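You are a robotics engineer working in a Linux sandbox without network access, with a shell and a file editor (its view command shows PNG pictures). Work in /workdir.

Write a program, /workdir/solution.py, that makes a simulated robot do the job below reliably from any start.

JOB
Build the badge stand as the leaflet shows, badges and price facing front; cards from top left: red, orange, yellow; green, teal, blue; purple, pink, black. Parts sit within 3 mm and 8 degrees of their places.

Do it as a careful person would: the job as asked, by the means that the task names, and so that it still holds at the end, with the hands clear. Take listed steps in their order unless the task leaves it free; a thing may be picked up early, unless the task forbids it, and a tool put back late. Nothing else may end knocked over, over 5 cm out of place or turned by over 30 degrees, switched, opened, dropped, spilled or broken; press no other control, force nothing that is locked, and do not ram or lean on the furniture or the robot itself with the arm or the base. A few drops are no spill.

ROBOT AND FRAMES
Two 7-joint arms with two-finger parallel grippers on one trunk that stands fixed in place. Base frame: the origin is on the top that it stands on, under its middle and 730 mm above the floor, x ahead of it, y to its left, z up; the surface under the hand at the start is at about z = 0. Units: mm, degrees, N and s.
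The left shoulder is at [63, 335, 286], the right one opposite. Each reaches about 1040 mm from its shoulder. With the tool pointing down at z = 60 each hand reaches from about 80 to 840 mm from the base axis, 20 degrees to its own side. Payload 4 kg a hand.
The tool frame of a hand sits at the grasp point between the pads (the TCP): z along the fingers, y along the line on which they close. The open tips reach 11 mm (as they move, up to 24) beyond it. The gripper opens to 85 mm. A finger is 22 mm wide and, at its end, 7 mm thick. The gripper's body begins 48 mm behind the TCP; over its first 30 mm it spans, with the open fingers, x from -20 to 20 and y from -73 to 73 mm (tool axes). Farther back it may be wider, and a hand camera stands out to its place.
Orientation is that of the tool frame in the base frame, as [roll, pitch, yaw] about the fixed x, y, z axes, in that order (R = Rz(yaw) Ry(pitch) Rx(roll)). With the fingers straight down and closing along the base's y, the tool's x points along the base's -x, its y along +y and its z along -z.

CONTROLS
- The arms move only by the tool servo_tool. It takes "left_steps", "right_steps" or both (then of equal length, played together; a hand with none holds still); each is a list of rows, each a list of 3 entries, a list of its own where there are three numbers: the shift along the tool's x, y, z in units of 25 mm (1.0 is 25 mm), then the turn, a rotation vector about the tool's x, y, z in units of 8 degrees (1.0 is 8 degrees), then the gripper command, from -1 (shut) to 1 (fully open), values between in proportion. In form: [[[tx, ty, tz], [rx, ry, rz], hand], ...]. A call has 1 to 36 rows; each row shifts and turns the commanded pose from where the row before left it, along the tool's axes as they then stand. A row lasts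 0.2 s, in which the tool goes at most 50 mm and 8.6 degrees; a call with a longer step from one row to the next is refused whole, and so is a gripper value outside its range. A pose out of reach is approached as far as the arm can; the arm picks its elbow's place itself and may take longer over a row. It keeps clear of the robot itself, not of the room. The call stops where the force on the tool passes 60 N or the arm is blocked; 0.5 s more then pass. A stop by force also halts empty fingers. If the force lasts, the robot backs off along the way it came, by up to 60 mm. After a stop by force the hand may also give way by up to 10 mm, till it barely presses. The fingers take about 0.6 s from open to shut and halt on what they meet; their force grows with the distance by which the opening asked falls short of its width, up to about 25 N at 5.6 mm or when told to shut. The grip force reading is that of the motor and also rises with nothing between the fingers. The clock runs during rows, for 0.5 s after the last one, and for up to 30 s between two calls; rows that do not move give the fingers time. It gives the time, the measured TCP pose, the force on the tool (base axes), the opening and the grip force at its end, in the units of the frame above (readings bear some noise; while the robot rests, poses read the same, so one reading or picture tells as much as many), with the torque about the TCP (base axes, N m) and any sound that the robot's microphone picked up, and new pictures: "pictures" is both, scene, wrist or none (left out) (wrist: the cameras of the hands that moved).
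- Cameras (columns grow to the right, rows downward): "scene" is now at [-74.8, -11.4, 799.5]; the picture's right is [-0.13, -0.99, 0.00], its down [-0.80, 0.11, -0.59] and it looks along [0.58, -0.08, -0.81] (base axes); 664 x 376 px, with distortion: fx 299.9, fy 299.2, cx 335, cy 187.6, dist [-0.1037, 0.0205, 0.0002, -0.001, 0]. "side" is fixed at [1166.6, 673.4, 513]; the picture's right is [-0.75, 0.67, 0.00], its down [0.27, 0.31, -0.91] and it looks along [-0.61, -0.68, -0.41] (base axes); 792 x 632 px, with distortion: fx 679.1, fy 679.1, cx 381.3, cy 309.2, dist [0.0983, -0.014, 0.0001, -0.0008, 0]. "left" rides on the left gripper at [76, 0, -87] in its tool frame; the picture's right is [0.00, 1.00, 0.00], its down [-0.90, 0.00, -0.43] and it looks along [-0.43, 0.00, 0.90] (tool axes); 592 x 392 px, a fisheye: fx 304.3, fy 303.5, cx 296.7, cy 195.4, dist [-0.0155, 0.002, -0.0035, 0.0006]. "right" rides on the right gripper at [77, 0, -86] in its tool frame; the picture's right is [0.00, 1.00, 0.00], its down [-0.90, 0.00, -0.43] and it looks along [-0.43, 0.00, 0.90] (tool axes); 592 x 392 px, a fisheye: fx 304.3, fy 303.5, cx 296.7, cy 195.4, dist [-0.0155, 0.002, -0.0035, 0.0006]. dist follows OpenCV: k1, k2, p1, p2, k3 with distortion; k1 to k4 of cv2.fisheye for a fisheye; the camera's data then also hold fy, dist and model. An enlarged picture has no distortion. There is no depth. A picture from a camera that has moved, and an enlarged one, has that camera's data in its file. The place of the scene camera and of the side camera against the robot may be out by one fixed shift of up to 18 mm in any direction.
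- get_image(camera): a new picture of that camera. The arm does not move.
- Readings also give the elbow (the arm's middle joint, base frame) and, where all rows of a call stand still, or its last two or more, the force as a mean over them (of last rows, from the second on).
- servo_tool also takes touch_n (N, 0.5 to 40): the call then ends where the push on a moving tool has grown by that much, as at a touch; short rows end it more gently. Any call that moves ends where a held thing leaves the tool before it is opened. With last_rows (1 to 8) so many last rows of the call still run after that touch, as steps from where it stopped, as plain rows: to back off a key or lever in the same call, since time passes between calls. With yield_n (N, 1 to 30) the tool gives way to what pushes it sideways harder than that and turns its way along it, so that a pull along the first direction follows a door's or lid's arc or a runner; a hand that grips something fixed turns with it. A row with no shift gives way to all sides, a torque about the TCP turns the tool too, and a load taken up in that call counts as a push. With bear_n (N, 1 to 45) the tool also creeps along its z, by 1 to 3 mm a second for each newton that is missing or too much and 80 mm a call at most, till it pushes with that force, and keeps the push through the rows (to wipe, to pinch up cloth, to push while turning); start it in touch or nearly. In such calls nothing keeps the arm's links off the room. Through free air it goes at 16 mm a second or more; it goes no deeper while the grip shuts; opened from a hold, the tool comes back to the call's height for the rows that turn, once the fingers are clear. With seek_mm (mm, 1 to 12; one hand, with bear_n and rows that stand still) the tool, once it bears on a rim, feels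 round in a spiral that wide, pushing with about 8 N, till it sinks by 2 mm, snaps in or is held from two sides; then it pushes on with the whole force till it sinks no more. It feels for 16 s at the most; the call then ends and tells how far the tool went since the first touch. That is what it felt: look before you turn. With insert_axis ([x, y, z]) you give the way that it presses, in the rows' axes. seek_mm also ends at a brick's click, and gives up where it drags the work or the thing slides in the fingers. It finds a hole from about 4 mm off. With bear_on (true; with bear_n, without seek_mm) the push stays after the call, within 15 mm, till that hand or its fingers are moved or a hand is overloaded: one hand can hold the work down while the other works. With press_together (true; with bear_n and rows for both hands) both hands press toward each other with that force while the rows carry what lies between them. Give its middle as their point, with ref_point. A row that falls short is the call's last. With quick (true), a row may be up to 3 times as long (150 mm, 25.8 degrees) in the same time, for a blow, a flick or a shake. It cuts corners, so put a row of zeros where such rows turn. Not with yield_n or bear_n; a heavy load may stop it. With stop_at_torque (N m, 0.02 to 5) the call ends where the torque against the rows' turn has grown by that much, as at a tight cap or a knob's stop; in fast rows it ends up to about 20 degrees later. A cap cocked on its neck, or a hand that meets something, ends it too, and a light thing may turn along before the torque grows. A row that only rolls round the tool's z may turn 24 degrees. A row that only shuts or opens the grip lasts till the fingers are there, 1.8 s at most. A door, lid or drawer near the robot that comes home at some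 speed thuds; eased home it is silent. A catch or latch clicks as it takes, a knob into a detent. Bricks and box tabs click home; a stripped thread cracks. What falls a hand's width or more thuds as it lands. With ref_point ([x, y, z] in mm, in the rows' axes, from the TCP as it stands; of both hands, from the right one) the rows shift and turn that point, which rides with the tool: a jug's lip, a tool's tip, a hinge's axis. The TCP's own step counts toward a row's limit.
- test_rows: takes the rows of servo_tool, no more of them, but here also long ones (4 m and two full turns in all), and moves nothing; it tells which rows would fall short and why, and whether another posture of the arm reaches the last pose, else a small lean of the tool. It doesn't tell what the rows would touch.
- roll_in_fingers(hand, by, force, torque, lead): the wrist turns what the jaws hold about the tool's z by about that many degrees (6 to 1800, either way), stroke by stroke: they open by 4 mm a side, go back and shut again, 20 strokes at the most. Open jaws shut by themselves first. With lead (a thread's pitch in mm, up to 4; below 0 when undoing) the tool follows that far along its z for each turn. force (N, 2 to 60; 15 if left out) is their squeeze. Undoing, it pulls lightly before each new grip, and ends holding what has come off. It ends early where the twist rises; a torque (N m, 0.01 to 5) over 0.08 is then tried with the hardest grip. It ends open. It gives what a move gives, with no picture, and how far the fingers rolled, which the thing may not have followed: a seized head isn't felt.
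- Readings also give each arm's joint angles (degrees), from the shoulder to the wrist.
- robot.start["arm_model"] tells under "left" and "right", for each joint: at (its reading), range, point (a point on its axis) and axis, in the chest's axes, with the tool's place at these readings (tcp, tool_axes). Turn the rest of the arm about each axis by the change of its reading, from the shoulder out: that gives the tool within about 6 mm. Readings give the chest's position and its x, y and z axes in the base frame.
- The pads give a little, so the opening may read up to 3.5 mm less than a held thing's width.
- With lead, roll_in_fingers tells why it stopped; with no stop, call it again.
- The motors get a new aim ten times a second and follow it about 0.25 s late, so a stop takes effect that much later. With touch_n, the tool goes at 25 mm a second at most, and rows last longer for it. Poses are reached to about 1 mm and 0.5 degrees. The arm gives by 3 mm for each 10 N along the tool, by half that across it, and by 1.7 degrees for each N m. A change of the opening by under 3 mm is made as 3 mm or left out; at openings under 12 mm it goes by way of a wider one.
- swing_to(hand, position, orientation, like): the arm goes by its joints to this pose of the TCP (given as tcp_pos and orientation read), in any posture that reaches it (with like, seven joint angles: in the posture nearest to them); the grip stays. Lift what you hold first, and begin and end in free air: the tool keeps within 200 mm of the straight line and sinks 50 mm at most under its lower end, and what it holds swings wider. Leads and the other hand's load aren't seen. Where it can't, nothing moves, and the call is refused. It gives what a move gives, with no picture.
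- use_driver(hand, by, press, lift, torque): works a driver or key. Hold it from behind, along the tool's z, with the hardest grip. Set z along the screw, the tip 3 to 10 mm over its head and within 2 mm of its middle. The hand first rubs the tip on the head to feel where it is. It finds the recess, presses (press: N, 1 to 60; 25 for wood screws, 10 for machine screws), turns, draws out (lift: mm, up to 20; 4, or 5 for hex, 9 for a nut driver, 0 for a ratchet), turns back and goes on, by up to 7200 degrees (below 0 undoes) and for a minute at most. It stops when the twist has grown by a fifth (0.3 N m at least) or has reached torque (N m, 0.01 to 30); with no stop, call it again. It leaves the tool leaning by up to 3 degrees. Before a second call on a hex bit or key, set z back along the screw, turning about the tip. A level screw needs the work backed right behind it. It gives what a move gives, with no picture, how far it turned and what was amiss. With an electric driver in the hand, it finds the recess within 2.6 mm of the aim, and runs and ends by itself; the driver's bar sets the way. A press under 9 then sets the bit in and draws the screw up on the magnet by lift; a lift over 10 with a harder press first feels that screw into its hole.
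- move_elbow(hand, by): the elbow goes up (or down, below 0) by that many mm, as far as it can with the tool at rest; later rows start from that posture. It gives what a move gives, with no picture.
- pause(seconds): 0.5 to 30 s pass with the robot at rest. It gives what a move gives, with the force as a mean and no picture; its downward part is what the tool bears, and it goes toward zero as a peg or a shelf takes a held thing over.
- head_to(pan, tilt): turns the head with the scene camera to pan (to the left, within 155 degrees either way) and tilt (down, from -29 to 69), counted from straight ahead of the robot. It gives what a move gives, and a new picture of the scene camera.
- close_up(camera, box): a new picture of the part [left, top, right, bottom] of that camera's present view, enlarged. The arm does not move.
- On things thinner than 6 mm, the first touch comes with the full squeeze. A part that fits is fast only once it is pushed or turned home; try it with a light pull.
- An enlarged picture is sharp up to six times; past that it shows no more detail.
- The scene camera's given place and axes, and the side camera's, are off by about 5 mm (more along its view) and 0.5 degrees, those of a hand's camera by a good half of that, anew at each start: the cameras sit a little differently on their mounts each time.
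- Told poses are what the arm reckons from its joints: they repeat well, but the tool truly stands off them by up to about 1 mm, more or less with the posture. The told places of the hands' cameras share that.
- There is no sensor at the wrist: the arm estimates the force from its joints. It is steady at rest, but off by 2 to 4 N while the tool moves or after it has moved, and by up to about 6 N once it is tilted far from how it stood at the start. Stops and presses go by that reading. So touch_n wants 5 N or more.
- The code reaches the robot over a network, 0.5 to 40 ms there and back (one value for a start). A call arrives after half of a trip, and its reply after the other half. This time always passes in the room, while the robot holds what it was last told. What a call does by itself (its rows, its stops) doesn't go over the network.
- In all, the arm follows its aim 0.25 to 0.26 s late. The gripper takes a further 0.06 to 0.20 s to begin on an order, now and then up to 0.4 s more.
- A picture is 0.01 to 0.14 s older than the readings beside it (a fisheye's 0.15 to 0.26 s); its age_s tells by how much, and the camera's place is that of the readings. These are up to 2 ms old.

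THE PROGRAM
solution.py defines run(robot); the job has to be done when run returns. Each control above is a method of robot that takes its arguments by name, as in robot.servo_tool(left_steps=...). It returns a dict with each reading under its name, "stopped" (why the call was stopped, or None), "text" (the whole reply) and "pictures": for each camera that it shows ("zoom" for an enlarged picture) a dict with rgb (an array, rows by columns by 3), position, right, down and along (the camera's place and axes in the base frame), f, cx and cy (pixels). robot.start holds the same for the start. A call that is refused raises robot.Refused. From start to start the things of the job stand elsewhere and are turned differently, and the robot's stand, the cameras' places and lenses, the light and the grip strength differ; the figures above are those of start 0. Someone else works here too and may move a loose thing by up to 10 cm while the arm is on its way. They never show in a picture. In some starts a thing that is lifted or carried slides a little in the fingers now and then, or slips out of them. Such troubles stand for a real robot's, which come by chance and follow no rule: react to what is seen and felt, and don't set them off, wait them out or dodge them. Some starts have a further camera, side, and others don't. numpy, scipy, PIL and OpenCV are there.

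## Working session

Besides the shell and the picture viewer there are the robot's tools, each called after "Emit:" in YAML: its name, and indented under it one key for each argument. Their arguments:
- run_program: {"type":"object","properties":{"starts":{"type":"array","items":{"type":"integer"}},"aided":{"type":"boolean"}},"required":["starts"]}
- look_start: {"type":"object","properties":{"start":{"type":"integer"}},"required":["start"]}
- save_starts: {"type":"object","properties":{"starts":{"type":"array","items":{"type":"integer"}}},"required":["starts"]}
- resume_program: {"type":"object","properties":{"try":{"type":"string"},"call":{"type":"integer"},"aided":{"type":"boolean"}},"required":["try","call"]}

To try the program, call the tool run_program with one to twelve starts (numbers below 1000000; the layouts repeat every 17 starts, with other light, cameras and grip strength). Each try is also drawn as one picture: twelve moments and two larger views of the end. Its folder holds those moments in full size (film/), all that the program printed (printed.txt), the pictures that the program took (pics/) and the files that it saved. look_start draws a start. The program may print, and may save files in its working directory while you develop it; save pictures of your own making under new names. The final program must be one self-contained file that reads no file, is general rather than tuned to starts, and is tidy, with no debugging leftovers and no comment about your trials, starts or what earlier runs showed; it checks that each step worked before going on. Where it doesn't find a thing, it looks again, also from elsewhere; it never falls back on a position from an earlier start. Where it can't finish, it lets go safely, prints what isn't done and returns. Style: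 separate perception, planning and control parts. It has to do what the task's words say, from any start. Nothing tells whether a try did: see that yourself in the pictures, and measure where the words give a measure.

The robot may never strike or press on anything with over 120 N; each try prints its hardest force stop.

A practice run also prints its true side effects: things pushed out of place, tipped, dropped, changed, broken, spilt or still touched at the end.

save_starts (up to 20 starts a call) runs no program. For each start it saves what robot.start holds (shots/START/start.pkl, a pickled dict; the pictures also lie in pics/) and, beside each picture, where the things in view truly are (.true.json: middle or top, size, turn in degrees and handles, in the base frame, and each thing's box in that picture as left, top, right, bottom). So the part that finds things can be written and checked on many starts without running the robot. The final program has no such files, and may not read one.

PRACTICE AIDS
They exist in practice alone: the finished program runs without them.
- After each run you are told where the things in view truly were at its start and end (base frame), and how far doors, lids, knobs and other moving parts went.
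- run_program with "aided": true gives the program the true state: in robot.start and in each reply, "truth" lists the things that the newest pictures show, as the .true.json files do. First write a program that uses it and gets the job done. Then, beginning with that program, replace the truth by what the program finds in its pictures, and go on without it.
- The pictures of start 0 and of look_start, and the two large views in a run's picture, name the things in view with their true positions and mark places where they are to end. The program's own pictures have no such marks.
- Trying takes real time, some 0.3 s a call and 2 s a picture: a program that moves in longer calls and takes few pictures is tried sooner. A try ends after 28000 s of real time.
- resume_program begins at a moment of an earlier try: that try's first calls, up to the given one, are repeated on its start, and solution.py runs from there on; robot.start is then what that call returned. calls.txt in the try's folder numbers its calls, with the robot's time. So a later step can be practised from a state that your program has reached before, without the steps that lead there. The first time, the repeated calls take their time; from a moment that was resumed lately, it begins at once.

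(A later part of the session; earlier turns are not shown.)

Emit:
run_program:
  starts: [0,1,2,3,4,5,8,12,13,14,16,20]
  aided: true

```text
start 0: the program ran to its end; ended at 732 s after 324 calls; force stops 0; side effects: none; picture: runs/013_start0/film.png
truly, at the start (base frame, mm): stepped cheek middle [725.0, -45.0, 57.0], turned 90.0 degrees; stepped cheek middle [725.0, 125.0, 57.0], turned 90.0 degrees; plain rail middle [575.0, -157.0, 20.0], turned 180.0 degrees; plain rail middle [575.0, -267.0, 20.0], turned 180.0 degrees; drilled rail middle [575.0, -212.0, 20.0], turned 180.0 degrees; dowel post middle [725.0, 255.0, 61.0], turned 90.0 degrees; dowel post middle [725.0, 325.0, 61.0], turned 90.0 degrees; header sign middle [575.0, -322.0, 30.0], turned 180.0 degrees; price slate middle [660.0, 320.0, 25.0], turned 90.0 degrees; red badge card middle [563.0, 220.0, 44.0], turned 90.0 degrees; orange badge card middle [663.0, 220.0, 44.0], turned 90.0 degrees; yellow badge card middle [463.0, 320.0, 44.0], turned 90.0 degrees; green badge card middle [613.0, 220.0, 44.0], turned 90.0 degrees; teal badge card middle [513.0, 220.0, 44.0], turned 90.0 degrees; blue badge card middle [513.0, 320.0, 44.0], turned 90.0 degrees; purple badge card middle [463.0, 220.0, 44.0], turned 90.0 degrees
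truly, at the end (base frame, mm): stepped cheek middle [560.0, -83.0, 66.0], turned 180.0 degrees; stepped cheek middle [560.0, 113.0, 66.0], turned 180.0 degrees; plain rail middle [560.0, 15.0, 83.0], turned 90.0 degrees; plain rail middle [606.0, 15.0, 53.0], turned 90.0 degrees; drilled rail middle [567.0, -222.0, 20.0], turned 175.0 degrees; dowel post middle [725.0, 255.0, 61.0], turned 90.0 degrees; dowel post middle [725.0, 325.0, 61.0], turned 90.0 degrees; header sign middle [575.0, -322.0, 30.0], turned 180.0 degrees; price slate middle [660.0, 320.0, 25.0], turned 90.0 degrees; red badge card middle [564.0, 220.0, 44.0], turned 90.0 degrees; orange badge card middle [664.0, 220.0, 44.0], turned 90.0 degrees; yellow badge card middle [464.0, 320.0, 44.0], turned 90.0 degrees; green badge card middle [614.0, 220.0, 44.0], turned 90.0 degrees; teal badge card middle [514.0, 220.0, 44.0], turned 90.0 degrees; blue badge card middle [514.0, 320.0, 44.0], turned 90.0 degrees; purple badge card middle [464.0, 220.0, 44.0], turned 90.0 degrees
the drilled rail slipped out of the fingers; looking for it
the drilled rail is not where it was; looking for it
the drilled rail is not to be seen

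start 1: the program ran to its end; ended at 470 s after 243 calls; force stops 0; side effects: none; picture: runs/013_start1/film.png
truly, at the start (base frame, mm): stepped cheek middle [725.0, -45.0, 57.0], turned 90.0 degrees; stepped cheek middle [725.0, 125.0, 57.0], turned 90.0 degrees; plain rail middle [575.0, -157.0, 20.0], turned 180.0 degrees; plain rail middle [575.0, -267.0, 20.0], turned 180.0 degrees; drilled rail middle [575.0, -212.0, 20.0], turned 180.0 degrees; dowel post middle [725.0, 255.0, 61.0], turned 90.0 degrees; dowel post middle [725.0, 325.0, 61.0], turned 90.0 degrees; header sign middle [575.0, -322.0, 30.0], turned 180.0 degrees; price slate middle [660.0, 320.0, 25.0], turned 90.0 degrees; red badge card middle [563.0, 220.0, 44.0], turned 90.0 degrees; orange badge card middle [663.0, 220.0, 44.0], turned 90.0 degrees; yellow badge card middle [463.0, 320.0, 44.0], turned 90.0 degrees; green badge card middle [613.0, 220.0, 44.0], turned 90.0 degrees; teal badge card middle [513.0, 220.0, 44.0], turned 90.0 degrees; blue badge card middle [513.0, 320.0, 44.0], turned 90.0 degrees; purple badge card middle [463.0, 220.0, 44.0], turned 90.0 degrees
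truly, at the end (base frame, mm): stepped cheek middle [561.0, 113.0, 66.0], turned 180.0 degrees; stepped cheek middle [561.0, -83.0, 66.0], turned -180.0 degrees; plain rail middle [560.0, 15.0, 83.0], turned -90.0 degrees; plain rail middle [607.0, 15.0, 53.0], turned 90.0 degrees; drilled rail middle [515.0, 15.0, 113.0], turned 90.0 degrees; dowel post middle [725.0, 255.0, 61.0], turned 90.0 degrees; dowel post middle [725.0, 325.0, 61.0], turned 90.0 degrees; header sign middle [575.0, -322.0, 30.0], turned -180.0 degrees; price slate middle [660.0, 320.0, 25.0], turned 90.0 degrees; red badge card middle [520.0, -47.0, 148.0], turned 90.0 degrees; orange badge card middle [520.0, 15.0, 148.0], turned 90.0 degrees; yellow badge card middle [520.0, 77.0, 148.0], turned 90.0 degrees; green badge card middle [705.0, 120.0, 23.0], turned 90.0 degrees; teal badge card middle [514.0, 220.0, 44.0], turned 90.0 degrees; blue badge card middle [514.0, 320.0, 44.0], turned 90.0 degrees; purple badge card middle [464.0, 220.0, 44.0], turned 90.0 degrees
the right arm finds no way

start 2: the program ran to its end; ended at 505 s after 269 calls; force stops 0; side effects: none; picture: runs/013_start2/film.png
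truly, at the start (base frame, mm): stepped cheek middle [725.0, -45.0, 57.0], turned 90.0 degrees; stepped cheek middle [725.0, 125.0, 57.0], turned 90.0 degrees; plain rail middle [575.0, -157.0, 20.0], turned 180.0 degrees; plain rail middle [575.0, -267.0, 20.0], turned 180.0 degrees; drilled rail middle [575.0, -212.0, 20.0], turned 180.0 degrees; dowel post middle [725.0, 255.0, 61.0], turned 90.0 degrees; dowel post middle [725.0, 325.0, 61.0], turned 90.0 degrees; header sign middle [575.0, -322.0, 30.0], turned 180.0 degrees; price slate middle [660.0, 320.0, 25.0], turned 90.0 degrees; red badge card middle [563.0, 220.0, 44.0], turned 90.0 degrees; orange badge card middle [663.0, 220.0, 44.0], turned 90.0 degrees; yellow badge card middle [463.0, 320.0, 44.0], turned 90.0 degrees; green badge card middle [613.0, 220.0, 44.0], turned 90.0 degrees; teal badge card middle [513.0, 220.0, 44.0], turned 90.0 degrees; blue badge card middle [513.0, 320.0, 44.0], turned 90.0 degrees; purple badge card middle [463.0, 220.0, 44.0], turned 90.0 degrees
truly, at the end (base frame, mm): stepped cheek middle [560.0, 113.0, 66.0], turned -180.0 degrees; stepped cheek middle [560.0, -83.0, 66.0], turned 180.0 degrees; plain rail middle [560.0, 15.0, 83.0], turned -90.0 degrees; plain rail middle [606.0, 14.0, 53.0], turned 90.0 degrees; drilled rail middle [514.0, 15.0, 113.0], turned -90.0 degrees; dowel post middle [725.0, 255.0, 61.0], turned 90.0 degrees; dowel post middle [725.0, 325.0, 61.0], turned 90.0 degrees; header sign middle [575.0, -322.0, 30.0], turned 180.0 degrees; price slate middle [660.0, 320.0, 25.0], turned 90.0 degrees; red badge card middle [520.0, -47.0, 148.0], turned 90.0 degrees; orange badge card middle [520.0, 14.0, 148.0], turned 90.0 degrees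; yellow badge card middle [520.0, 76.0, 148.0], turned 90.0 degrees; green badge card middle [705.0, 121.0, 23.0], turned 90.0 degrees; teal badge card middle [514.0, 220.0, 44.0], turned 90.0 degrees; blue badge card middle [514.0, 320.0, 44.0], turned 90.0 degrees; purple badge card middle [464.0, 220.0, 44.0], turned 90.0 degrees
the right arm finds no way

start 3: the program ran to its end; ended at 526 s after 296 calls; force stops 0; side effects: none; picture: runs/013_start3/film.png
truly, at the start (base frame, mm): stepped cheek middle [725.0, -45.0, 57.0], turned 90.0 degrees; stepped cheek middle [725.0, 125.0, 57.0], turned 90.0 degrees; plain rail middle [575.0, -157.0, 20.0], turned 180.0 degrees; plain rail middle [575.0, -267.0, 20.0], turned 180.0 degrees; drilled rail middle [575.0, -212.0, 20.0], turned 180.0 degrees; dowel post middle [725.0, 255.0, 61.0], turned 90.0 degrees; dowel post middle [725.0, 325.0, 61.0], turned 90.0 degrees; header sign middle [575.0, -322.0, 30.0], turned 180.0 degrees; price slate middle [660.0, 320.0, 25.0], turned 90.0 degrees; red badge card middle [563.0, 220.0, 44.0], turned 90.0 degrees; orange badge card middle [663.0, 220.0, 44.0], turned 90.0 degrees; yellow badge card middle [463.0, 320.0, 44.0], turned 90.0 degrees; green badge card middle [613.0, 220.0, 44.0], turned 90.0 degrees; teal badge card middle [513.0, 220.0, 44.0], turned 90.0 degrees; blue badge card middle [513.0, 320.0, 44.0], turned 90.0 degrees; purple badge card middle [463.0, 220.0, 44.0], turned 90.0 degrees
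truly, at the end (base frame, mm): stepped cheek middle [561.0, 113.0, 66.0], turned -180.0 degrees; stepped cheek middle [561.0, -83.0, 66.0], turned -180.0 degrees; plain rail middle [561.0, 15.0, 83.0], turned 90.0 degrees; plain rail middle [606.0, 15.0, 53.0], turned 90.0 degrees; drilled rail middle [515.0, 15.0, 113.0], turned 90.0 degrees; dowel post middle [725.0, 255.0, 61.0], turned 90.0 degrees; dowel post middle [725.0, 325.0, 61.0], turned 90.0 degrees; header sign middle [575.0, -322.0, 30.0], turned 180.0 degrees; price slate middle [660.0, 320.0, 25.0], turned 90.0 degrees; red badge card middle [520.0, -47.0, 148.0], turned 90.0 degrees; orange badge card middle [520.0, 14.0, 148.0], turned 90.0 degrees; yellow badge card middle [520.0, 77.0, 148.0], turned 90.0 degrees; green badge card middle [706.0, 120.0, 23.0], turned 90.0 degrees; teal badge card middle [514.0, 220.0, 44.0], turned 90.0 degrees; blue badge card middle [514.0, 320.0, 44.0], turned 90.0 degrees; purple badge card middle [464.0, 220.0, 44.0], turned 90.0 degrees
the red card is not where it was; looking for it
the right arm finds no way

start 4: the program ran to its end; ended at 378 s after 157 calls; force stops 0; side effects: none; picture: runs/013_start4/film.png
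truly, at the start (base frame, mm): stepped cheek middle [725.0, -45.0, 57.0], turned 90.0 degrees; stepped cheek middle [725.0, 125.0, 57.0], turned 90.0 degrees; plain rail middle [575.0, -157.0, 20.0], turned 180.0 degrees; plain rail middle [575.0, -267.0, 20.0], turned 180.0 degrees; drilled rail middle [575.0, -212.0, 20.0], turned 180.0 degrees; dowel post middle [725.0, 255.0, 61.0], turned 90.0 degrees; dowel post middle [725.0, 325.0, 61.0], turned 90.0 degrees; header sign middle [639.0, -325.0, 30.0], turned 7.0 degrees; price slate middle [660.0, 320.0, 25.0], turned 90.0 degrees; red badge card middle [563.0, 220.0, 44.0], turned 90.0 degrees; orange badge card middle [663.0, 220.0, 44.0], turned 90.0 degrees; yellow badge card middle [463.0, 320.0, 44.0], turned 90.0 degrees; green badge card middle [613.0, 220.0, 44.0], turned 90.0 degrees; teal badge card middle [513.0, 220.0, 44.0], turned 90.0 degrees; blue badge card middle [513.0, 320.0, 44.0], turned 90.0 degrees; purple badge card middle [463.0, 220.0, 44.0], turned 90.0 degrees
truly, at the end (base frame, mm): stepped cheek middle [678.0, -22.0, 30.0], turned 84.0 degrees; stepped cheek middle [561.0, -83.0, 66.0], turned 180.0 degrees; plain rail middle [575.0, -157.0, 20.0], turned 180.0 degrees; plain rail middle [575.0, -267.0, 20.0], turned 180.0 degrees; drilled rail middle [575.0, -212.0, 20.0], turned 180.0 degrees; dowel post middle [725.0, 255.0, 61.0], turned 90.0 degrees; dowel post middle [725.0, 325.0, 61.0], turned 90.0 degrees; header sign middle [639.0, -325.0, 30.0], turned 7.0 degrees; price slate middle [660.0, 320.0, 25.0], turned 90.0 degrees; red badge card middle [564.0, 220.0, 44.0], turned 90.0 degrees; orange badge card middle [664.0, 220.0, 44.0], turned 90.0 degrees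; yellow badge card middle [464.0, 320.0, 44.0], turned 90.0 degrees; green badge card middle [614.0, 220.0, 44.0], turned 90.0 degrees; teal badge card middle [514.0, 220.0, 44.0], turned 90.0 degrees; blue badge card middle [514.0, 320.0, 44.0], turned 90.0 degrees; purple badge card middle [464.0, 220.0, 44.0], turned 90.0 degrees
the cheek slipped out of the fingers; looking for it
the cheek is not to be seen

start 5: the program ran to its end; ended at 614 s after 343 calls; force stops 0; side effects: none; picture: runs/013_start5/film.png
truly, at the start (base frame, mm): stepped cheek middle [725.0, -45.0, 57.0], turned 90.0 degrees; stepped cheek middle [725.0, 125.0, 57.0], turned 90.0 degrees; plain rail middle [575.0, -157.0, 20.0], turned 180.0 degrees; plain rail middle [575.0, -267.0, 20.0], turned 180.0 degrees; drilled rail middle [575.0, -212.0, 20.0], turned 180.0 degrees; dowel post middle [725.0, 255.0, 61.0], turned 90.0 degrees; dowel post middle [725.0, 325.0, 61.0], turned 90.0 degrees; header sign middle [575.0, -322.0, 30.0], turned 180.0 degrees; price slate middle [660.0, 320.0, 25.0], turned 90.0 degrees; red badge card middle [563.0, 220.0, 44.0], turned 90.0 degrees; orange badge card middle [663.0, 220.0, 44.0], turned 90.0 degrees; yellow badge card middle [463.0, 320.0, 44.0], turned 90.0 degrees; green badge card middle [613.0, 220.0, 44.0], turned 90.0 degrees; teal badge card middle [513.0, 220.0, 44.0], turned 90.0 degrees; blue badge card middle [513.0, 320.0, 44.0], turned 90.0 degrees; purple badge card middle [463.0, 220.0, 44.0], turned 90.0 degrees
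truly, at the end (base frame, mm): stepped cheek middle [560.0, -83.0, 66.0], turned 180.0 degrees; stepped cheek middle [560.0, 113.0, 66.0], turned 180.0 degrees; plain rail middle [606.0, 15.0, 53.0], turned -90.0 degrees; plain rail middle [560.0, 15.0, 83.0], turned 90.0 degrees; drilled rail middle [514.0, 15.0, 113.0], turned 90.0 degrees; dowel post middle [725.0, 255.0, 61.0], turned 90.0 degrees; dowel post middle [725.0, 325.0, 61.0], turned 90.0 degrees; header sign middle [575.0, -322.0, 30.0], turned 180.0 degrees; price slate middle [660.0, 320.0, 25.0], turned 90.0 degrees; red badge card middle [519.0, -47.0, 148.0], turned 90.0 degrees; orange badge card middle [520.0, 15.0, 148.0], turned 90.0 degrees; yellow badge card middle [520.0, 77.0, 148.0], turned 90.0 degrees; green badge card middle [566.0, -48.0, 118.0], turned 90.0 degrees; teal badge card middle [566.0, 15.0, 118.0], turned 90.0 degrees; blue badge card middle [566.0, 76.0, 118.0], turned 90.0 degrees; purple badge card middle [706.0, 120.0, 23.0], turned 90.0 degrees
the teal card is not where it was; looking for it
the blue card is not where it was; looking for it
the right arm finds no way

start 8: the program ran to its end; ended at 846 s after 488 calls; force stops 0; side effects: none; picture: runs/013_start8/film.png
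truly, at the start (base frame, mm): stepped cheek middle [725.0, -45.0, 57.0], turned 90.0 degrees; stepped cheek middle [725.0, 125.0, 57.0], turned 90.0 degrees; plain rail middle [575.0, -157.0, 20.0], turned 180.0 degrees; plain rail middle [575.0, -267.0, 20.0], turned 180.0 degrees; drilled rail middle [575.0, -212.0, 20.0], turned 180.0 degrees; dowel post middle [725.0, 255.0, 61.0], turned 90.0 degrees; dowel post middle [725.0, 325.0, 61.0], turned 90.0 degrees; header sign middle [575.0, -322.0, 30.0], turned 180.0 degrees; price slate middle [660.0, 320.0, 25.0], turned 90.0 degrees; red badge card middle [563.0, 220.0, 44.0], turned 90.0 degrees; orange badge card middle [663.0, 220.0, 44.0], turned 90.0 degrees; yellow badge card middle [463.0, 320.0, 44.0], turned 90.0 degrees; green badge card middle [613.0, 220.0, 44.0], turned 90.0 degrees; teal badge card middle [513.0, 220.0, 44.0], turned 90.0 degrees; blue badge card middle [513.0, 320.0, 44.0], turned 90.0 degrees; purple badge card middle [463.0, 220.0, 44.0], turned 90.0 degrees
truly, at the end (base frame, mm): stepped cheek middle [561.0, -83.0, 66.0], turned -180.0 degrees; stepped cheek middle [561.0, 113.0, 66.0], turned 180.0 degrees; plain rail middle [607.0, 15.0, 53.0], turned -90.0 degrees; plain rail middle [561.0, 15.0, 83.0], turned 90.0 degrees; drilled rail middle [515.0, 15.0, 113.0], turned 90.0 degrees; dowel post middle [515.0, 129.0, 160.0], turned 75.0 degrees; dowel post middle [514.0, -99.0, 160.0], turned 107.0 degrees; header sign middle [575.0, -322.0, 30.0], turned -180.0 degrees; price slate middle [660.0, 320.0, 25.0], turned 90.0 degrees; red badge card middle [520.0, -47.0, 148.0], turned 90.0 degrees; orange badge card middle [520.0, 15.0, 148.0], turned 90.0 degrees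; yellow badge card middle [521.0, 77.0, 148.0], turned 90.0 degrees; green badge card middle [566.0, -47.0, 118.0], turned 90.0 degrees; teal badge card middle [566.0, 15.0, 118.0], turned 90.0 degrees; blue badge card middle [567.0, 77.0, 118.0], turned 90.0 degrees; purple badge card middle [612.0, -46.0, 88.0], turned 90.0 degrees
the red card slipped out of the fingers; looking for it
the orange card is not where it was; looking for it
the green card slipped out of the fingers; looking for it
the pink card is not where it was; looking for it
the dowel is not where it was; looking for it
the right arm finds no way

start 12: the program ran to its end; ended at 815 s after 462 calls; force stops 0; side effects: none; picture: runs/013_start12/film.png
truly, at the start (base frame, mm): stepped cheek middle [725.0, -45.0, 57.0], turned 90.0 degrees; stepped cheek middle [725.0, 125.0, 57.0], turned 90.0 degrees; plain rail middle [575.0, -157.0, 20.0], turned 180.0 degrees; plain rail middle [575.0, -267.0, 20.0], turned 180.0 degrees; drilled rail middle [575.0, -212.0, 20.0], turned 180.0 degrees; dowel post middle [725.0, 255.0, 61.0], turned 90.0 degrees; dowel post middle [725.0, 325.0, 61.0], turned 90.0 degrees; header sign middle [575.0, -322.0, 30.0], turned 180.0 degrees; price slate middle [660.0, 320.0, 25.0], turned 90.0 degrees; red badge card middle [563.0, 220.0, 44.0], turned 90.0 degrees; orange badge card middle [663.0, 220.0, 44.0], turned 90.0 degrees; yellow badge card middle [463.0, 320.0, 44.0], turned 90.0 degrees; green badge card middle [613.0, 220.0, 44.0], turned 90.0 degrees; teal badge card middle [513.0, 220.0, 44.0], turned 90.0 degrees; blue badge card middle [513.0, 320.0, 44.0], turned 90.0 degrees; purple badge card middle [463.0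, 220.0, 44.0], turned 90.0 degrees
truly, at the end (base frame, mm): stepped cheek middle [560.0, 113.0, 66.0], turned 180.0 degrees; stepped cheek middle [560.0, -83.0, 66.0], turned -180.0 degrees; plain rail middle [561.0, 15.0, 83.0], turned -90.0 degrees; plain rail middle [606.0, 15.0, 53.0], turned 90.0 degrees; drilled rail middle [514.0, 15.0, 113.0], turned -90.0 degrees; dowel post middle [514.0, 129.0, 160.0], turned 90.0 degrees; dowel post middle [514.0, -99.0, 160.0], turned 90.0 degrees; header sign middle [575.0, -322.0, 30.0], turned 180.0 degrees; price slate middle [660.0, 320.0, 25.0], turned 90.0 degrees; red badge card middle [520.0, -47.0, 148.0], turned 90.0 degrees; orange badge card middle [520.0, 15.0, 148.0], turned 90.0 degrees; yellow badge card middle [520.0, 77.0, 148.0], turned 90.0 degrees; green badge card middle [566.0, -48.0, 118.0], turned 90.0 degrees; teal badge card middle [566.0, 15.0, 118.0], turned 90.0 degrees; blue badge card middle [566.0, 77.0, 118.0], turned 90.0 degrees; purple badge card middle [611.0, -47.0, 88.0], turned 90.0 degrees
the drilled rail slipped out of the fingers; looking for it
the blue card slipped out of the fingers; looking for it
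the dowel is not where it was; looking for it
the right arm finds no way

start 13: the program ran to its end; ended at 519 s after 288 calls; force stops 0; side effects: none; picture: runs/013_start13/film.png
truly, at the start (base frame, mm): stepped cheek middle [725.0, -45.0, 57.0], turned 90.0 degrees; stepped cheek middle [725.0, 125.0, 57.0], turned 90.0 degrees; plain rail middle [575.0, -157.0, 20.0], turned 180.0 degrees; plain rail middle [575.0, -267.0, 20.0], turned 180.0 degrees; drilled rail middle [575.0, -212.0, 20.0], turned 180.0 degrees; dowel post middle [725.0, 255.0, 61.0], turned 90.0 degrees; dowel post middle [725.0, 325.0, 61.0], turned 90.0 degrees; header sign middle [761.0, -144.0, 30.0], turned 91.0 degrees; price slate middle [660.0, 320.0, 25.0], turned 90.0 degrees; red badge card middle [563.0, 220.0, 44.0], turned 90.0 degrees; orange badge card middle [663.0, 220.0, 44.0], turned 90.0 degrees; yellow badge card middle [463.0, 320.0, 44.0], turned 90.0 degrees; green badge card middle [613.0, 220.0, 44.0], turned 90.0 degrees; teal badge card middle [513.0, 220.0, 44.0], turned 90.0 degrees; blue badge card middle [513.0, 320.0, 44.0], turned 90.0 degrees; purple badge card middle [463.0, 220.0, 44.0], turned 90.0 degrees
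truly, at the end (base frame, mm): stepped cheek middle [561.0, -83.0, 66.0], turned 180.0 degrees; stepped cheek middle [560.0, 113.0, 66.0], turned -180.0 degrees; plain rail middle [560.0, 15.0, 83.0], turned 90.0 degrees; plain rail middle [606.0, 15.0, 53.0], turned 90.0 degrees; drilled rail middle [514.0, 15.0, 113.0], turned 90.0 degrees; dowel post middle [725.0, 255.0, 61.0], turned 90.0 degrees; dowel post middle [725.0, 325.0, 61.0], turned 90.0 degrees; header sign middle [761.0, -144.0, 30.0], turned 91.0 degrees; price slate middle [660.0, 320.0, 25.0], turned 90.0 degrees; red badge card middle [520.0, -47.0, 148.0], turned 90.0 degrees; orange badge card middle [520.0, 16.0, 148.0], turned 90.0 degrees; yellow badge card middle [520.0, 77.0, 148.0], turned 90.0 degrees; green badge card middle [705.0, 121.0, 23.0], turned 90.0 degrees; teal badge card middle [514.0, 220.0, 44.0], turned 90.0 degrees; blue badge card middle [514.0, 320.0, 44.0], turned 90.0 degrees; purple badge card middle [464.0, 220.0, 44.0], turned 90.0 degrees
the red card is not where it was; looking for it
the orange card is not where it was; looking for it
the right arm finds no way

start 14: the program ran to its end; ended at 400 s after 158 calls; force stops 0; side effects: none; picture: runs/013_start14/film.png
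truly, at the start (base frame, mm): stepped cheek middle [675.0, -45.0, 57.0], turned 90.0 degrees; stepped cheek middle [675.0, 125.0, 57.0], turned 90.0 degrees; plain rail middle [568.0, -155.0, 20.0], turned -178.0 degrees; plain rail middle [548.0, -253.0, 20.0], turned -178.0 degrees; drilled rail middle [525.0, -212.0, 20.0], turned 180.0 degrees; dowel post middle [675.0, 255.0, 61.0], turned 90.0 degrees; dowel post middle [675.0, 325.0, 61.0], turned 90.0 degrees; header sign middle [487.0, -352.0, 30.0], turned 0.0 degrees; price slate middle [610.0, 320.0, 25.0], turned 90.0 degrees; red badge card middle [513.0, 220.0, 44.0], turned 90.0 degrees; orange badge card middle [613.0, 220.0, 44.0], turned 90.0 degrees; yellow badge card middle [413.0, 320.0, 44.0], turned 90.0 degrees; green badge card middle [563.0, 220.0, 44.0], turned 90.0 degrees; teal badge card middle [463.0, 220.0, 44.0], turned 90.0 degrees; blue badge card middle [463.0, 320.0, 44.0], turned 90.0 degrees; purple badge card middle [413.0, 220.0, 44.0], turned 90.0 degrees
truly, at the end (base frame, mm): stepped cheek middle [616.0, -32.0, 29.0], turned 90.0 degrees; stepped cheek middle [510.0, -83.0, 66.0], turned 180.0 degrees; plain rail middle [568.0, -155.0, 20.0], turned -178.0 degrees; plain rail middle [548.0, -253.0, 20.0], turned -178.0 degrees; drilled rail middle [525.0, -212.0, 20.0], turned 180.0 degrees; dowel post middle [675.0, 255.0, 61.0], turned 90.0 degrees; dowel post middle [675.0, 325.0, 61.0], turned 90.0 degrees; header sign middle [487.0, -352.0, 30.0], turned 0.0 degrees; price slate middle [610.0, 320.0, 25.0], turned 90.0 degrees; red badge card middle [514.0, 220.0, 44.0], turned 90.0 degrees; orange badge card middle [614.0, 220.0, 44.0], turned 90.0 degrees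; yellow badge card middle [414.0, 320.0, 44.0], turned 90.0 degrees; green badge card middle [564.0, 220.0, 44.0], turned 90.0 degrees; teal badge card middle [464.0, 220.0, 44.0], turned 90.0 degrees; blue badge card middle [464.0, 320.0, 44.0], turned 90.0 degrees; purple badge card middle [414.0, 220.0, 44.0], turned 90.0 degrees
the cheek slipped out of the fingers; looking for it
the cheek is not to be seen

start 16: the program ran to its end; ended at 557 s after 260 calls; force stops 0; side effects: none; picture: runs/013_start16/film.png
truly, at the start (base frame, mm): stepped cheek middle [725.0, -45.0, 57.0], turned 90.0 degrees; stepped cheek middle [725.0, 125.0, 57.0], turned 90.0 degrees; plain rail middle [575.0, -157.0, 20.0], turned 180.0 degrees; plain rail middle [626.0, -263.0, 20.0], turned -7.0 degrees; drilled rail middle [575.0, -212.0, 20.0], turned 180.0 degrees; dowel post middle [725.0, 255.0, 61.0], turned 90.0 degrees; dowel post middle [725.0, 325.0, 61.0], turned 90.0 degrees; header sign middle [575.0, -322.0, 30.0], turned 180.0 degrees; price slate middle [660.0, 320.0, 25.0], turned 90.0 degrees; red badge card middle [563.0, 220.0, 44.0], turned 90.0 degrees; orange badge card middle [663.0, 220.0, 44.0], turned 90.0 degrees; yellow badge card middle [463.0, 320.0, 44.0], turned 90.0 degrees; green badge card middle [613.0, 220.0, 44.0], turned 90.0 degrees; teal badge card middle [513.0, 220.0, 44.0], turned 90.0 degrees; blue badge card middle [513.0, 320.0, 44.0], turned 90.0 degrees; purple badge card middle [463.0, 220.0, 44.0], turned 90.0 degrees
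truly, at the end (base frame, mm): stepped cheek middle [560.0, -83.0, 66.0], turned 180.0 degrees; stepped cheek middle [561.0, 113.0, 66.0], turned 180.0 degrees; plain rail middle [560.0, 15.0, 83.0], turned -90.0 degrees; plain rail middle [607.0, 15.0, 53.0], turned -90.0 degrees; drilled rail middle [514.0, 15.0, 113.0], turned -90.0 degrees; dowel post middle [725.0, 255.0, 61.0], turned 90.0 degrees; dowel post middle [725.0, 325.0, 61.0], turned 90.0 degrees; header sign middle [575.0, -322.0, 30.0], turned 180.0 degrees; price slate middle [660.0, 320.0, 25.0], turned 90.0 degrees; red badge card middle [580.0, 172.0, 21.0], turned 132.0 degrees; orange badge card middle [664.0, 220.0, 44.0], turned 90.0 degrees; yellow badge card middle [464.0, 320.0, 44.0], turned 90.0 degrees; green badge card middle [614.0, 220.0, 44.0], turned 90.0 degrees; teal badge card middle [514.0, 220.0, 44.0], turned 90.0 degrees; blue badge card middle [514.0, 320.0, 44.0], turned 90.0 degrees; purple badge card middle [464.0, 220.0, 44.0], turned 90.0 degrees
the red card slipped out of the fingers; looking for it
the red card is not to be seen

start 20: the program ran to its end; ended at 555 s after 314 calls; force stops 0; side effects: none; picture: runs/013_start20/film.png
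truly, at the start (base frame, mm): stepped cheek middle [725.0, -45.0, 57.0], turned 90.0 degrees; stepped cheek middle [725.0, 125.0, 57.0], turned 90.0 degrees; plain rail middle [575.0, -157.0, 20.0], turned 180.0 degrees; plain rail middle [575.0, -267.0, 20.0], turned 180.0 degrees; drilled rail middle [575.0, -212.0, 20.0], turned 180.0 degrees; dowel post middle [725.0, 255.0, 61.0], turned 90.0 degrees; dowel post middle [725.0, 325.0, 61.0], turned 90.0 degrees; header sign middle [575.0, -322.0, 30.0], turned 180.0 degrees; price slate middle [660.0, 320.0, 25.0], turned 90.0 degrees; red badge card middle [563.0, 220.0, 44.0], turned 90.0 degrees; orange badge card middle [663.0, 220.0, 44.0], turned 90.0 degrees; yellow badge card middle [463.0, 320.0, 44.0], turned 90.0 degrees; green badge card middle [613.0, 220.0, 44.0], turned 90.0 degrees; teal badge card middle [513.0, 220.0, 44.0], turned 90.0 degrees; blue badge card middle [513.0, 320.0, 44.0], turned 90.0 degrees; purple badge card middle [463.0, 220.0, 44.0], turned 90.0 degrees
truly, at the end (base frame, mm): stepped cheek middle [561.0, -83.0, 66.0], turned -180.0 degrees; stepped cheek middle [561.0, 113.0, 66.0], turned 180.0 degrees; plain rail middle [607.0, 14.0, 53.0], turned -90.0 degrees; plain rail middle [561.0, 15.0, 83.0], turned 90.0 degrees; drilled rail middle [515.0, 15.0, 113.0], turned 90.0 degrees; dowel post middle [725.0, 255.0, 61.0], turned 90.0 degrees; dowel post middle [725.0, 325.0, 61.0], turned 90.0 degrees; header sign middle [575.0, -322.0, 30.0], turned 180.0 degrees; price slate middle [660.0, 320.0, 25.0], turned 90.0 degrees; red badge card middle [521.0, -47.0, 148.0], turned 90.0 degrees; orange badge card middle [521.0, 15.0, 148.0], turned 90.0 degrees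; yellow badge card middle [521.0, 77.0, 148.0], turned 90.0 degrees; green badge card middle [567.0, -46.0, 118.0], turned 90.0 degrees; teal badge card middle [567.0, 15.0, 118.0], turned 90.0 degrees; blue badge card middle [718.0, 172.0, 23.0], turned 0.0 degrees; purple badge card middle [464.0, 220.0, 44.0], turned 90.0 degrees
the right arm finds no way
```

```bash
cd /workdir && echo == 1; tail -22 runs/013_start1/trace.txt | cut -c1-200; for s in 0 4 8 12 14 16; do echo == $s; grep -B3 -A1 "TROUBLE in .* slipped" runs/013_start$s/trace.txt | cut -c1-200 | grep -v "LOOKING\|^--"; done
```

```text
== 1
[231 t=451]   call right stop: out of reach pos [443.1 -34.9 274.7] F [ 1.2 -0.6  2.6] w 85.2
[231 t=451]   text: right hand out of reach, approached as far as the arm can: row 2 (row 2: joint 6, 7 at its end (1 is at the shoulder); short by 3.0 mm and 7.0 degrees)
[232 t=452]   call right stop: out of reach pos [442.9 -36.4 274.7] F [ 1.  -0.5  2.8] w 85.2
[232 t=452]   text: right hand out of reach, approached as far as the arm can: row 2 (row 2: joint 6, 7 at its end (1 is at the shoulder); short by 5.0 mm and 7.0 degrees)
[233 t=453]   call right stop: out of reach pos [442.9 -36.4 274.6] F [ 0.9 -0.6  2.8] w 85.2
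[233 t=453]   text: right hand out of reach, approached as far as the arm can: row 2 (row 2: joint 6, 7 at its end (1 is at the shoulder); short by 4.0 mm and 7.0 degrees)
[234 t=454]   call right stop: out of reach pos [442.9 -36.4 274.6] F [ 0.9 -0.5  2.8] w 85.2
[234 t=454]   text: right hand out of reach, approached as far as the arm can: row 1 (row 1: joint 6, 7 at its end (1 is at the shoulder); short by 2.0 mm and 3.0 degrees)
[235 t=454]   call right stop: out of reach pos [442.9 -36.4 274.6] F [ 0.9 -0.5  2.9] w 85.2
[235 t=454]   text: right hand out of reach, approached as far as the arm can: row 1 (row 1: joint 6, 7 at its end (1 is at the shoulder); short by 4.0 mm and 3.0 degrees)
[235 t=454]   NOREACH right 7
[236 t=455]   call right stop: out of reach pos [442.9 -36.4 274.6] F [ 0.9 -0.5  2.9] w 85.2
[236 t=455]   text: right hand out of reach, approached as far as the arm can: row 1 (row 1: joint 6, 7 at its end (1 is at the shoulder); short by 4.0 mm and 3.0 degrees)
[236 t=455]   NOREACH right 1
[236 t=455] TROUBLE in install Trouble the right arm finds no way
[236 t=455] TROUBLE in fill Trouble the right arm finds no way
[236 t=455]  SETDOWN
[238 t=461]   call left stop: stopped in row 6 (left hand): the force on the tool changed  pos [680.3 120.2  91.6] F [-0.4 -0.7 -0.6] w 1.6
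[243 t=470]   call right stop: out of reach pos [442.6 -37.3 274.6] F [ 0.5 -0.6  3.1] w 85.2
[243 t=470]   text: right hand out of reach, approached as far as the arm can: row 1 (row 1: joint 6, 7 at its end (1 is at the shoulder); short by 3.0 mm and 3.0 degrees)
[243 t=470]   NOREACH right 1
[243 t=470] END real 934 cpu 74
== 0
[152 t=299]   fit35 drille s=0.73/231 x=0.76 z=0.73 d=[ 0.32  0.6  -0.63 -0.06 -0.29 -0.05] st=[ 0.8  -0.19 -0.02]
[157 t=304]   fit36 drille s=0.71/184 x=0.75 z=0.72 d=[ 0.03 -0.45  0.49  0.41 -0.01  0.15] st=[ 0.75 -0.03 -0.07]
[158 t=305]   held w 22.0 f 24.4 J [  4.  47. -16.  86.  17.  50. -27.]
[160 t=313] TROUBLE in reach Mislaid the drilled rail slipped out of the fingers
[160 t=313] TROUBLE in install Mislaid the drilled rail slipped out of the fingers
== 4
[70 t=174]  pick left [724.89 -45.29   9.21] tool [-42.85   0.    87.96] lean 10 w 6 open 21.0
[72 t=179]   fit17 cheek s=0.74/48 x=0.66 z=0.74 d=[-0.89 -0.24 -0.46 -0.1  -0.01  0.1 ]
[76 t=185]   held w 5.9 f 30.9 J [ 21.  78. -44.   7.  34.  93.  64.]
[78 t=190] TROUBLE in reach Mislaid the cheek slipped out of the fingers
[78 t=190] TROUBLE in install Mislaid the cheek slipped out of the fingers
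== 8
[152 t=308]  pick left [559.09 220.32   9.66] tool [ 0.    0.   82.76] lean 0 w 1.5 open 16.5
[154 t=311]   fit34 red ca s=0.82/38 x=0.81 z=0.79 d=[-0.28 -0.2  -0.19  0.87  0.01 -0.13]
[158 t=317]   held w 1.5 f 18.1 J [   4.   40.  -14.   89.   12.   53. -112.]
[160 t=322] TROUBLE in reach Mislaid the red card slipped out of the fingers
[160 t=322] TROUBLE in install Mislaid the red card slipped out of the fingers
[260 t=487]   text: right hand out of reach, approached as far as the arm can: row 2 (row 2: joint 6, 7 at its end (1 is at the shoulder); short by 3.0 mm and 7.0 degrees)
[261 t=488]   call right stop: out of reach pos [441.1 -38.6 274.7] F [-0.5  0.9 -1.3] w 85.1
[261 t=488]   text: right hand out of reach, approached as far as the arm can: row 2 (row 2: joint 6, 7 at its end (1 is at the shoulder); short by 4.0 mm and 7.0 degrees)
[263 t=492] TROUBLE in reach Mislaid the green card slipped out of the fingers
[263 t=492] TROUBLE in install Mislaid the green card slipped out of the fingers
== 12
[144 t=302]   fit31 drille s=0.69/271 x=0.66 z=0.70 d=[-0.98 -1.1  -0.55 -0.73  0.07  0.  ] st=[-0.44  0.12 -0.14]
[149 t=306]   fit32 drille s=0.72/237 x=0.68 z=0.73 d=[ 0.02 -1.61  0.4  -0.43  0.01  0.18] st=[-0.4   0.22 -0.36]
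[150 t=308]   held w 22.0 f 43.6 J [  1.  47. -19.  88.  18.  48. -26.]
[151 t=311] TROUBLE in reach Mislaid the drilled rail slipped out of the fingers
[151 t=311] TROUBLE in install Mislaid the drilled rail slipped out of the fingers
[302 t=572] SEAT blue card
[302 t=572]  pick left [510.69 319.69   9.12] tool [ 0.    0.   82.76] lean 0 w 1.5 open 16.5
[304 t=576]   fit63 blue c s=0.76/45 x=0.82 z=0.67 d=[-0.05  0.58  0.05  2.33  0.01 -0.28]
[310 t=586] TROUBLE in pick Mislaid the blue card slipped out of the fingers
== 14
[62 t=164]  pick right [675.91 -45.34   9.22] tool [-40.     0.    86.42] lean 0 w 6 open 21.0
[66 t=178]   fit15 cheek s=0.82/66 x=0.77 z=0.79 d=[ 1.78  0.31 -0.08 -0.04  0.01  0.08]
[70 t=185]   held w 5.9 f 39.7 J [ 20.  69. -37.  30.  35.  86.  53.]
[72 t=192] TROUBLE in reach Mislaid the cheek slipped out of the fingers
[72 t=192] TROUBLE in install Mislaid the cheek slipped out of the fingers
== 16
[168 t=342]  pick left [559.68 220.35   9.08] tool [ 0.    0.   82.76] lean 0 w 1.5 open 16.5
[170 t=345]   fit41 red ca s=0.83/44 x=0.83 z=0.80 d=[ 0.27 -0.47  0.1   1.63  0.02 -0.53]
[174 t=351]   held w 1.8 f 24.9 J [  -1.   41.  -23.   88.   18.   55. -117.]
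[176 t=362] TROUBLE in reach Mislaid the red card slipped out of the fingers
[176 t=362] TROUBLE in install Mislaid the red card slipped out of the fingers
```

```bash
cd /workdir && grep -h -B1 "TROUBLE in pick.*not where" runs/013*/trace.txt | grep fit | cut -c1-150; grep -h "FOUND" runs/013*/trace.txt | cut -c1-220; grep -h "NOREACH\|text:" runs/013*/trace.txt | sed 's/^\[[^]]*\]//' | cut -c1-150 | sed 's/row [0-9]*//g;s/short by.*//' | sort | uniq -c | sort -rn
```

```text
[251 t=552]   fit37 drille s=0.04/291 x=0.10 z=0.04 d=[ 1.19  2.71 -0.04  0.    0.02  0.08] st=[-0.06  0.15 -0.04]
[424 t=749]   fit86 dowel s=0.42/38 x=0.43 z=0.35 d=[ 0.26 -0.17 -0.1  -0.63 -0.16 -0.  ]
[173 t=326]   fit45 red ca s=0.51/44 x=0.33 z=0.76 d=[ 0.45  1.07 -0.22  2.95  0.02 -0.06]
[212 t=395]   fit50 orange s=0.41/41 x=0.47 z=0.33 d=[-0.16  0.79 -0.   -0.26  0.   -0.08]
[193 t=363]   fit45 red ca s=0.50/44 x=0.32 z=0.74 d=[-0.3   0.33 -0.03  2.7  -0.   -0.15]
[244 t=442]   fit54 teal c s=0.51/44 x=0.30 z=0.77 d=[-0.08  0.71  0.12  2.61  0.01 -0.69]
[285 t=518]   fit59 blue c s=0.41/30 x=0.53 z=0.33 d=[-0.12 -0.08 -0.3  -0.17  0.01  0.67]
[195 t=381]   fit39 orange s=0.48/22 x=0.58 z=0.34 d=[-0.48  0.45  0.03 -0.63  0.    0.11]
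[364 t=645]   fit65 pink c s=0.38/41 x=0.47 z=0.27 d=[-0.93  1.93  0.27  0.21 -0.    0.03]
[444 t=768]   fit80 dowel s=0.58/38 x=0.62 z=0.36 d=[-0.67 -0.28  0.19  0.02 -0.17  0.  ]
[246 t=537]  FOUND drilled rail [812.59 332.25  16.21] x [ 0.5   0.87 -0.01] z [ 0.04 -0.02  1.  ] TRUE dowel post [725.0, 325.0, 61.0] yaw 90.0 tilt 0 z [9.0, 113.0]
[166 t=350]  FOUND drilled rail [ 575.18 -213.37   20.48] x [1. 0. 0.] z [-0. -0.  1.] TRUE drilled rail [575.0, -213.0, 20.0] yaw -180.0 tilt 0 z [9.0, 31.0]
[321 t=603]  FOUND blue card [512.41 321.21  43.64] x [-0.  1.  0.] z [ 0.06 -0.    1.  ] TRUE blue badge card [514.0, 321.0, 44.0] yaw 90.0 tilt 4 z [9.0, 79.0]
[436 t=771]  FOUND dowel [725.65 254.8   61.27] x [ 1. -0.  0.] z [-0. -0.  1.] TRUE dowel post [725.0, 255.0, 61.0] yaw 90.0 tilt 0 z [9.0, 113.0]
[190 t=359]  FOUND red card [562.44 219.84  44.75] x [-0.01  1.   -0.  ] z [0.07 0.   1.  ] TRUE red badge card [564.0, 220.0, 44.0] yaw 90.0 tilt 4 z [9.0, 79.0]
[228 t=422]  FOUND orange card [662.03 219.86  44.96] x [-0.02  1.    0.  ] z [ 0.07 -0.    1.  ] TRUE orange badge card [664.0, 220.0, 44.0] yaw 90.0 tilt 4 z [9.0, 79.0]
[210 t=396]  FOUND red card [561.99 220.66  44.51] x [-0.  1.  0.] z [ 0.07 -0.    1.  ] TRUE red badge card [564.0, 220.0, 44.0] yaw 90.0 tilt 4 z [9.0, 79.0]
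[260 t=481]  FOUND teal card [512.33 220.11  44.43] x [ 0.  1. -0.] z [0.08 0.   1.  ] TRUE teal badge card [514.0, 220.0, 44.0] yaw 90.0 tilt 4 z [9.0, 79.0]
[301 t=547]  FOUND blue card [512.22 319.82  44.15] x [ 0.    1.   -0.01] z [0.07 0.01 1.  ] TRUE blue badge card [514.0, 320.0, 44.0] yaw 90.0 tilt 4 z [9.0, 79.0]
[174 t=347]  FOUND red card [561.53 220.06  44.61] x [-0.  1. -0.] z [0.06 0.   1.  ] TRUE red badge card [564.0, 220.0, 44.0] yaw 90.0 tilt 4 z [9.0, 79.0]
[211 t=408]  FOUND orange card [661.48 220.32  44.59] x [-0.01  1.   -0.  ] z [0.06 0.   1.  ] TRUE orange badge card [664.0, 220.0, 44.0] yaw 90.0 tilt 4 z [9.0, 79.0]
[277 t=515]  FOUND green card [611.4  220.43  44.62] x [-0.01  1.    0.  ] z [0.06 0.   1.  ] TRUE green badge card [614.0, 220.0, 44.0] yaw 90.0 tilt 4 z [9.0, 79.0]
[380 t=672]  FOUND pink card [561.53 320.16  44.69] x [0. 1. 0.] z [ 0.06 -0.    1.  ] TRUE price slate [660.0, 320.0, 25.0] yaw 90.0 tilt 0 z [9.0, 41.0]
[460 t=796]  FOUND dowel [724.47 255.2   61.44] x [ 1. -0.  0.] z [-0. -0.  1.] TRUE dowel post [725.0, 255.0, 61.0] yaw 90.0 tilt 0 z [9.0, 113.0]
     80    text: right hand out of reach, approached as far as the arm can:  (: joint 6, 7 at its end (1 is at the shoulder); 
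     18    NOREACH right 1
     12    text: right hand out of reach, approached as far as the arm can:  (: joint 7 at its end (1 is at the shoulder); 
      9    NOREACH left 1
      6    text: left hand out of reach, approached as far as the arm can:  (: joint 6, 7 at its end (1 is at the shoulder); 
      5    text: left hand out of reach, approached as far as the arm can:  (: joint 7 at its end (1 is at the shoulder); 
      5    NOREACH right 7
      3    text: right hand out of reach, approached as far as the arm can:  (: the arm would meet the robot's body; 
      1    NOREACH right 5
```

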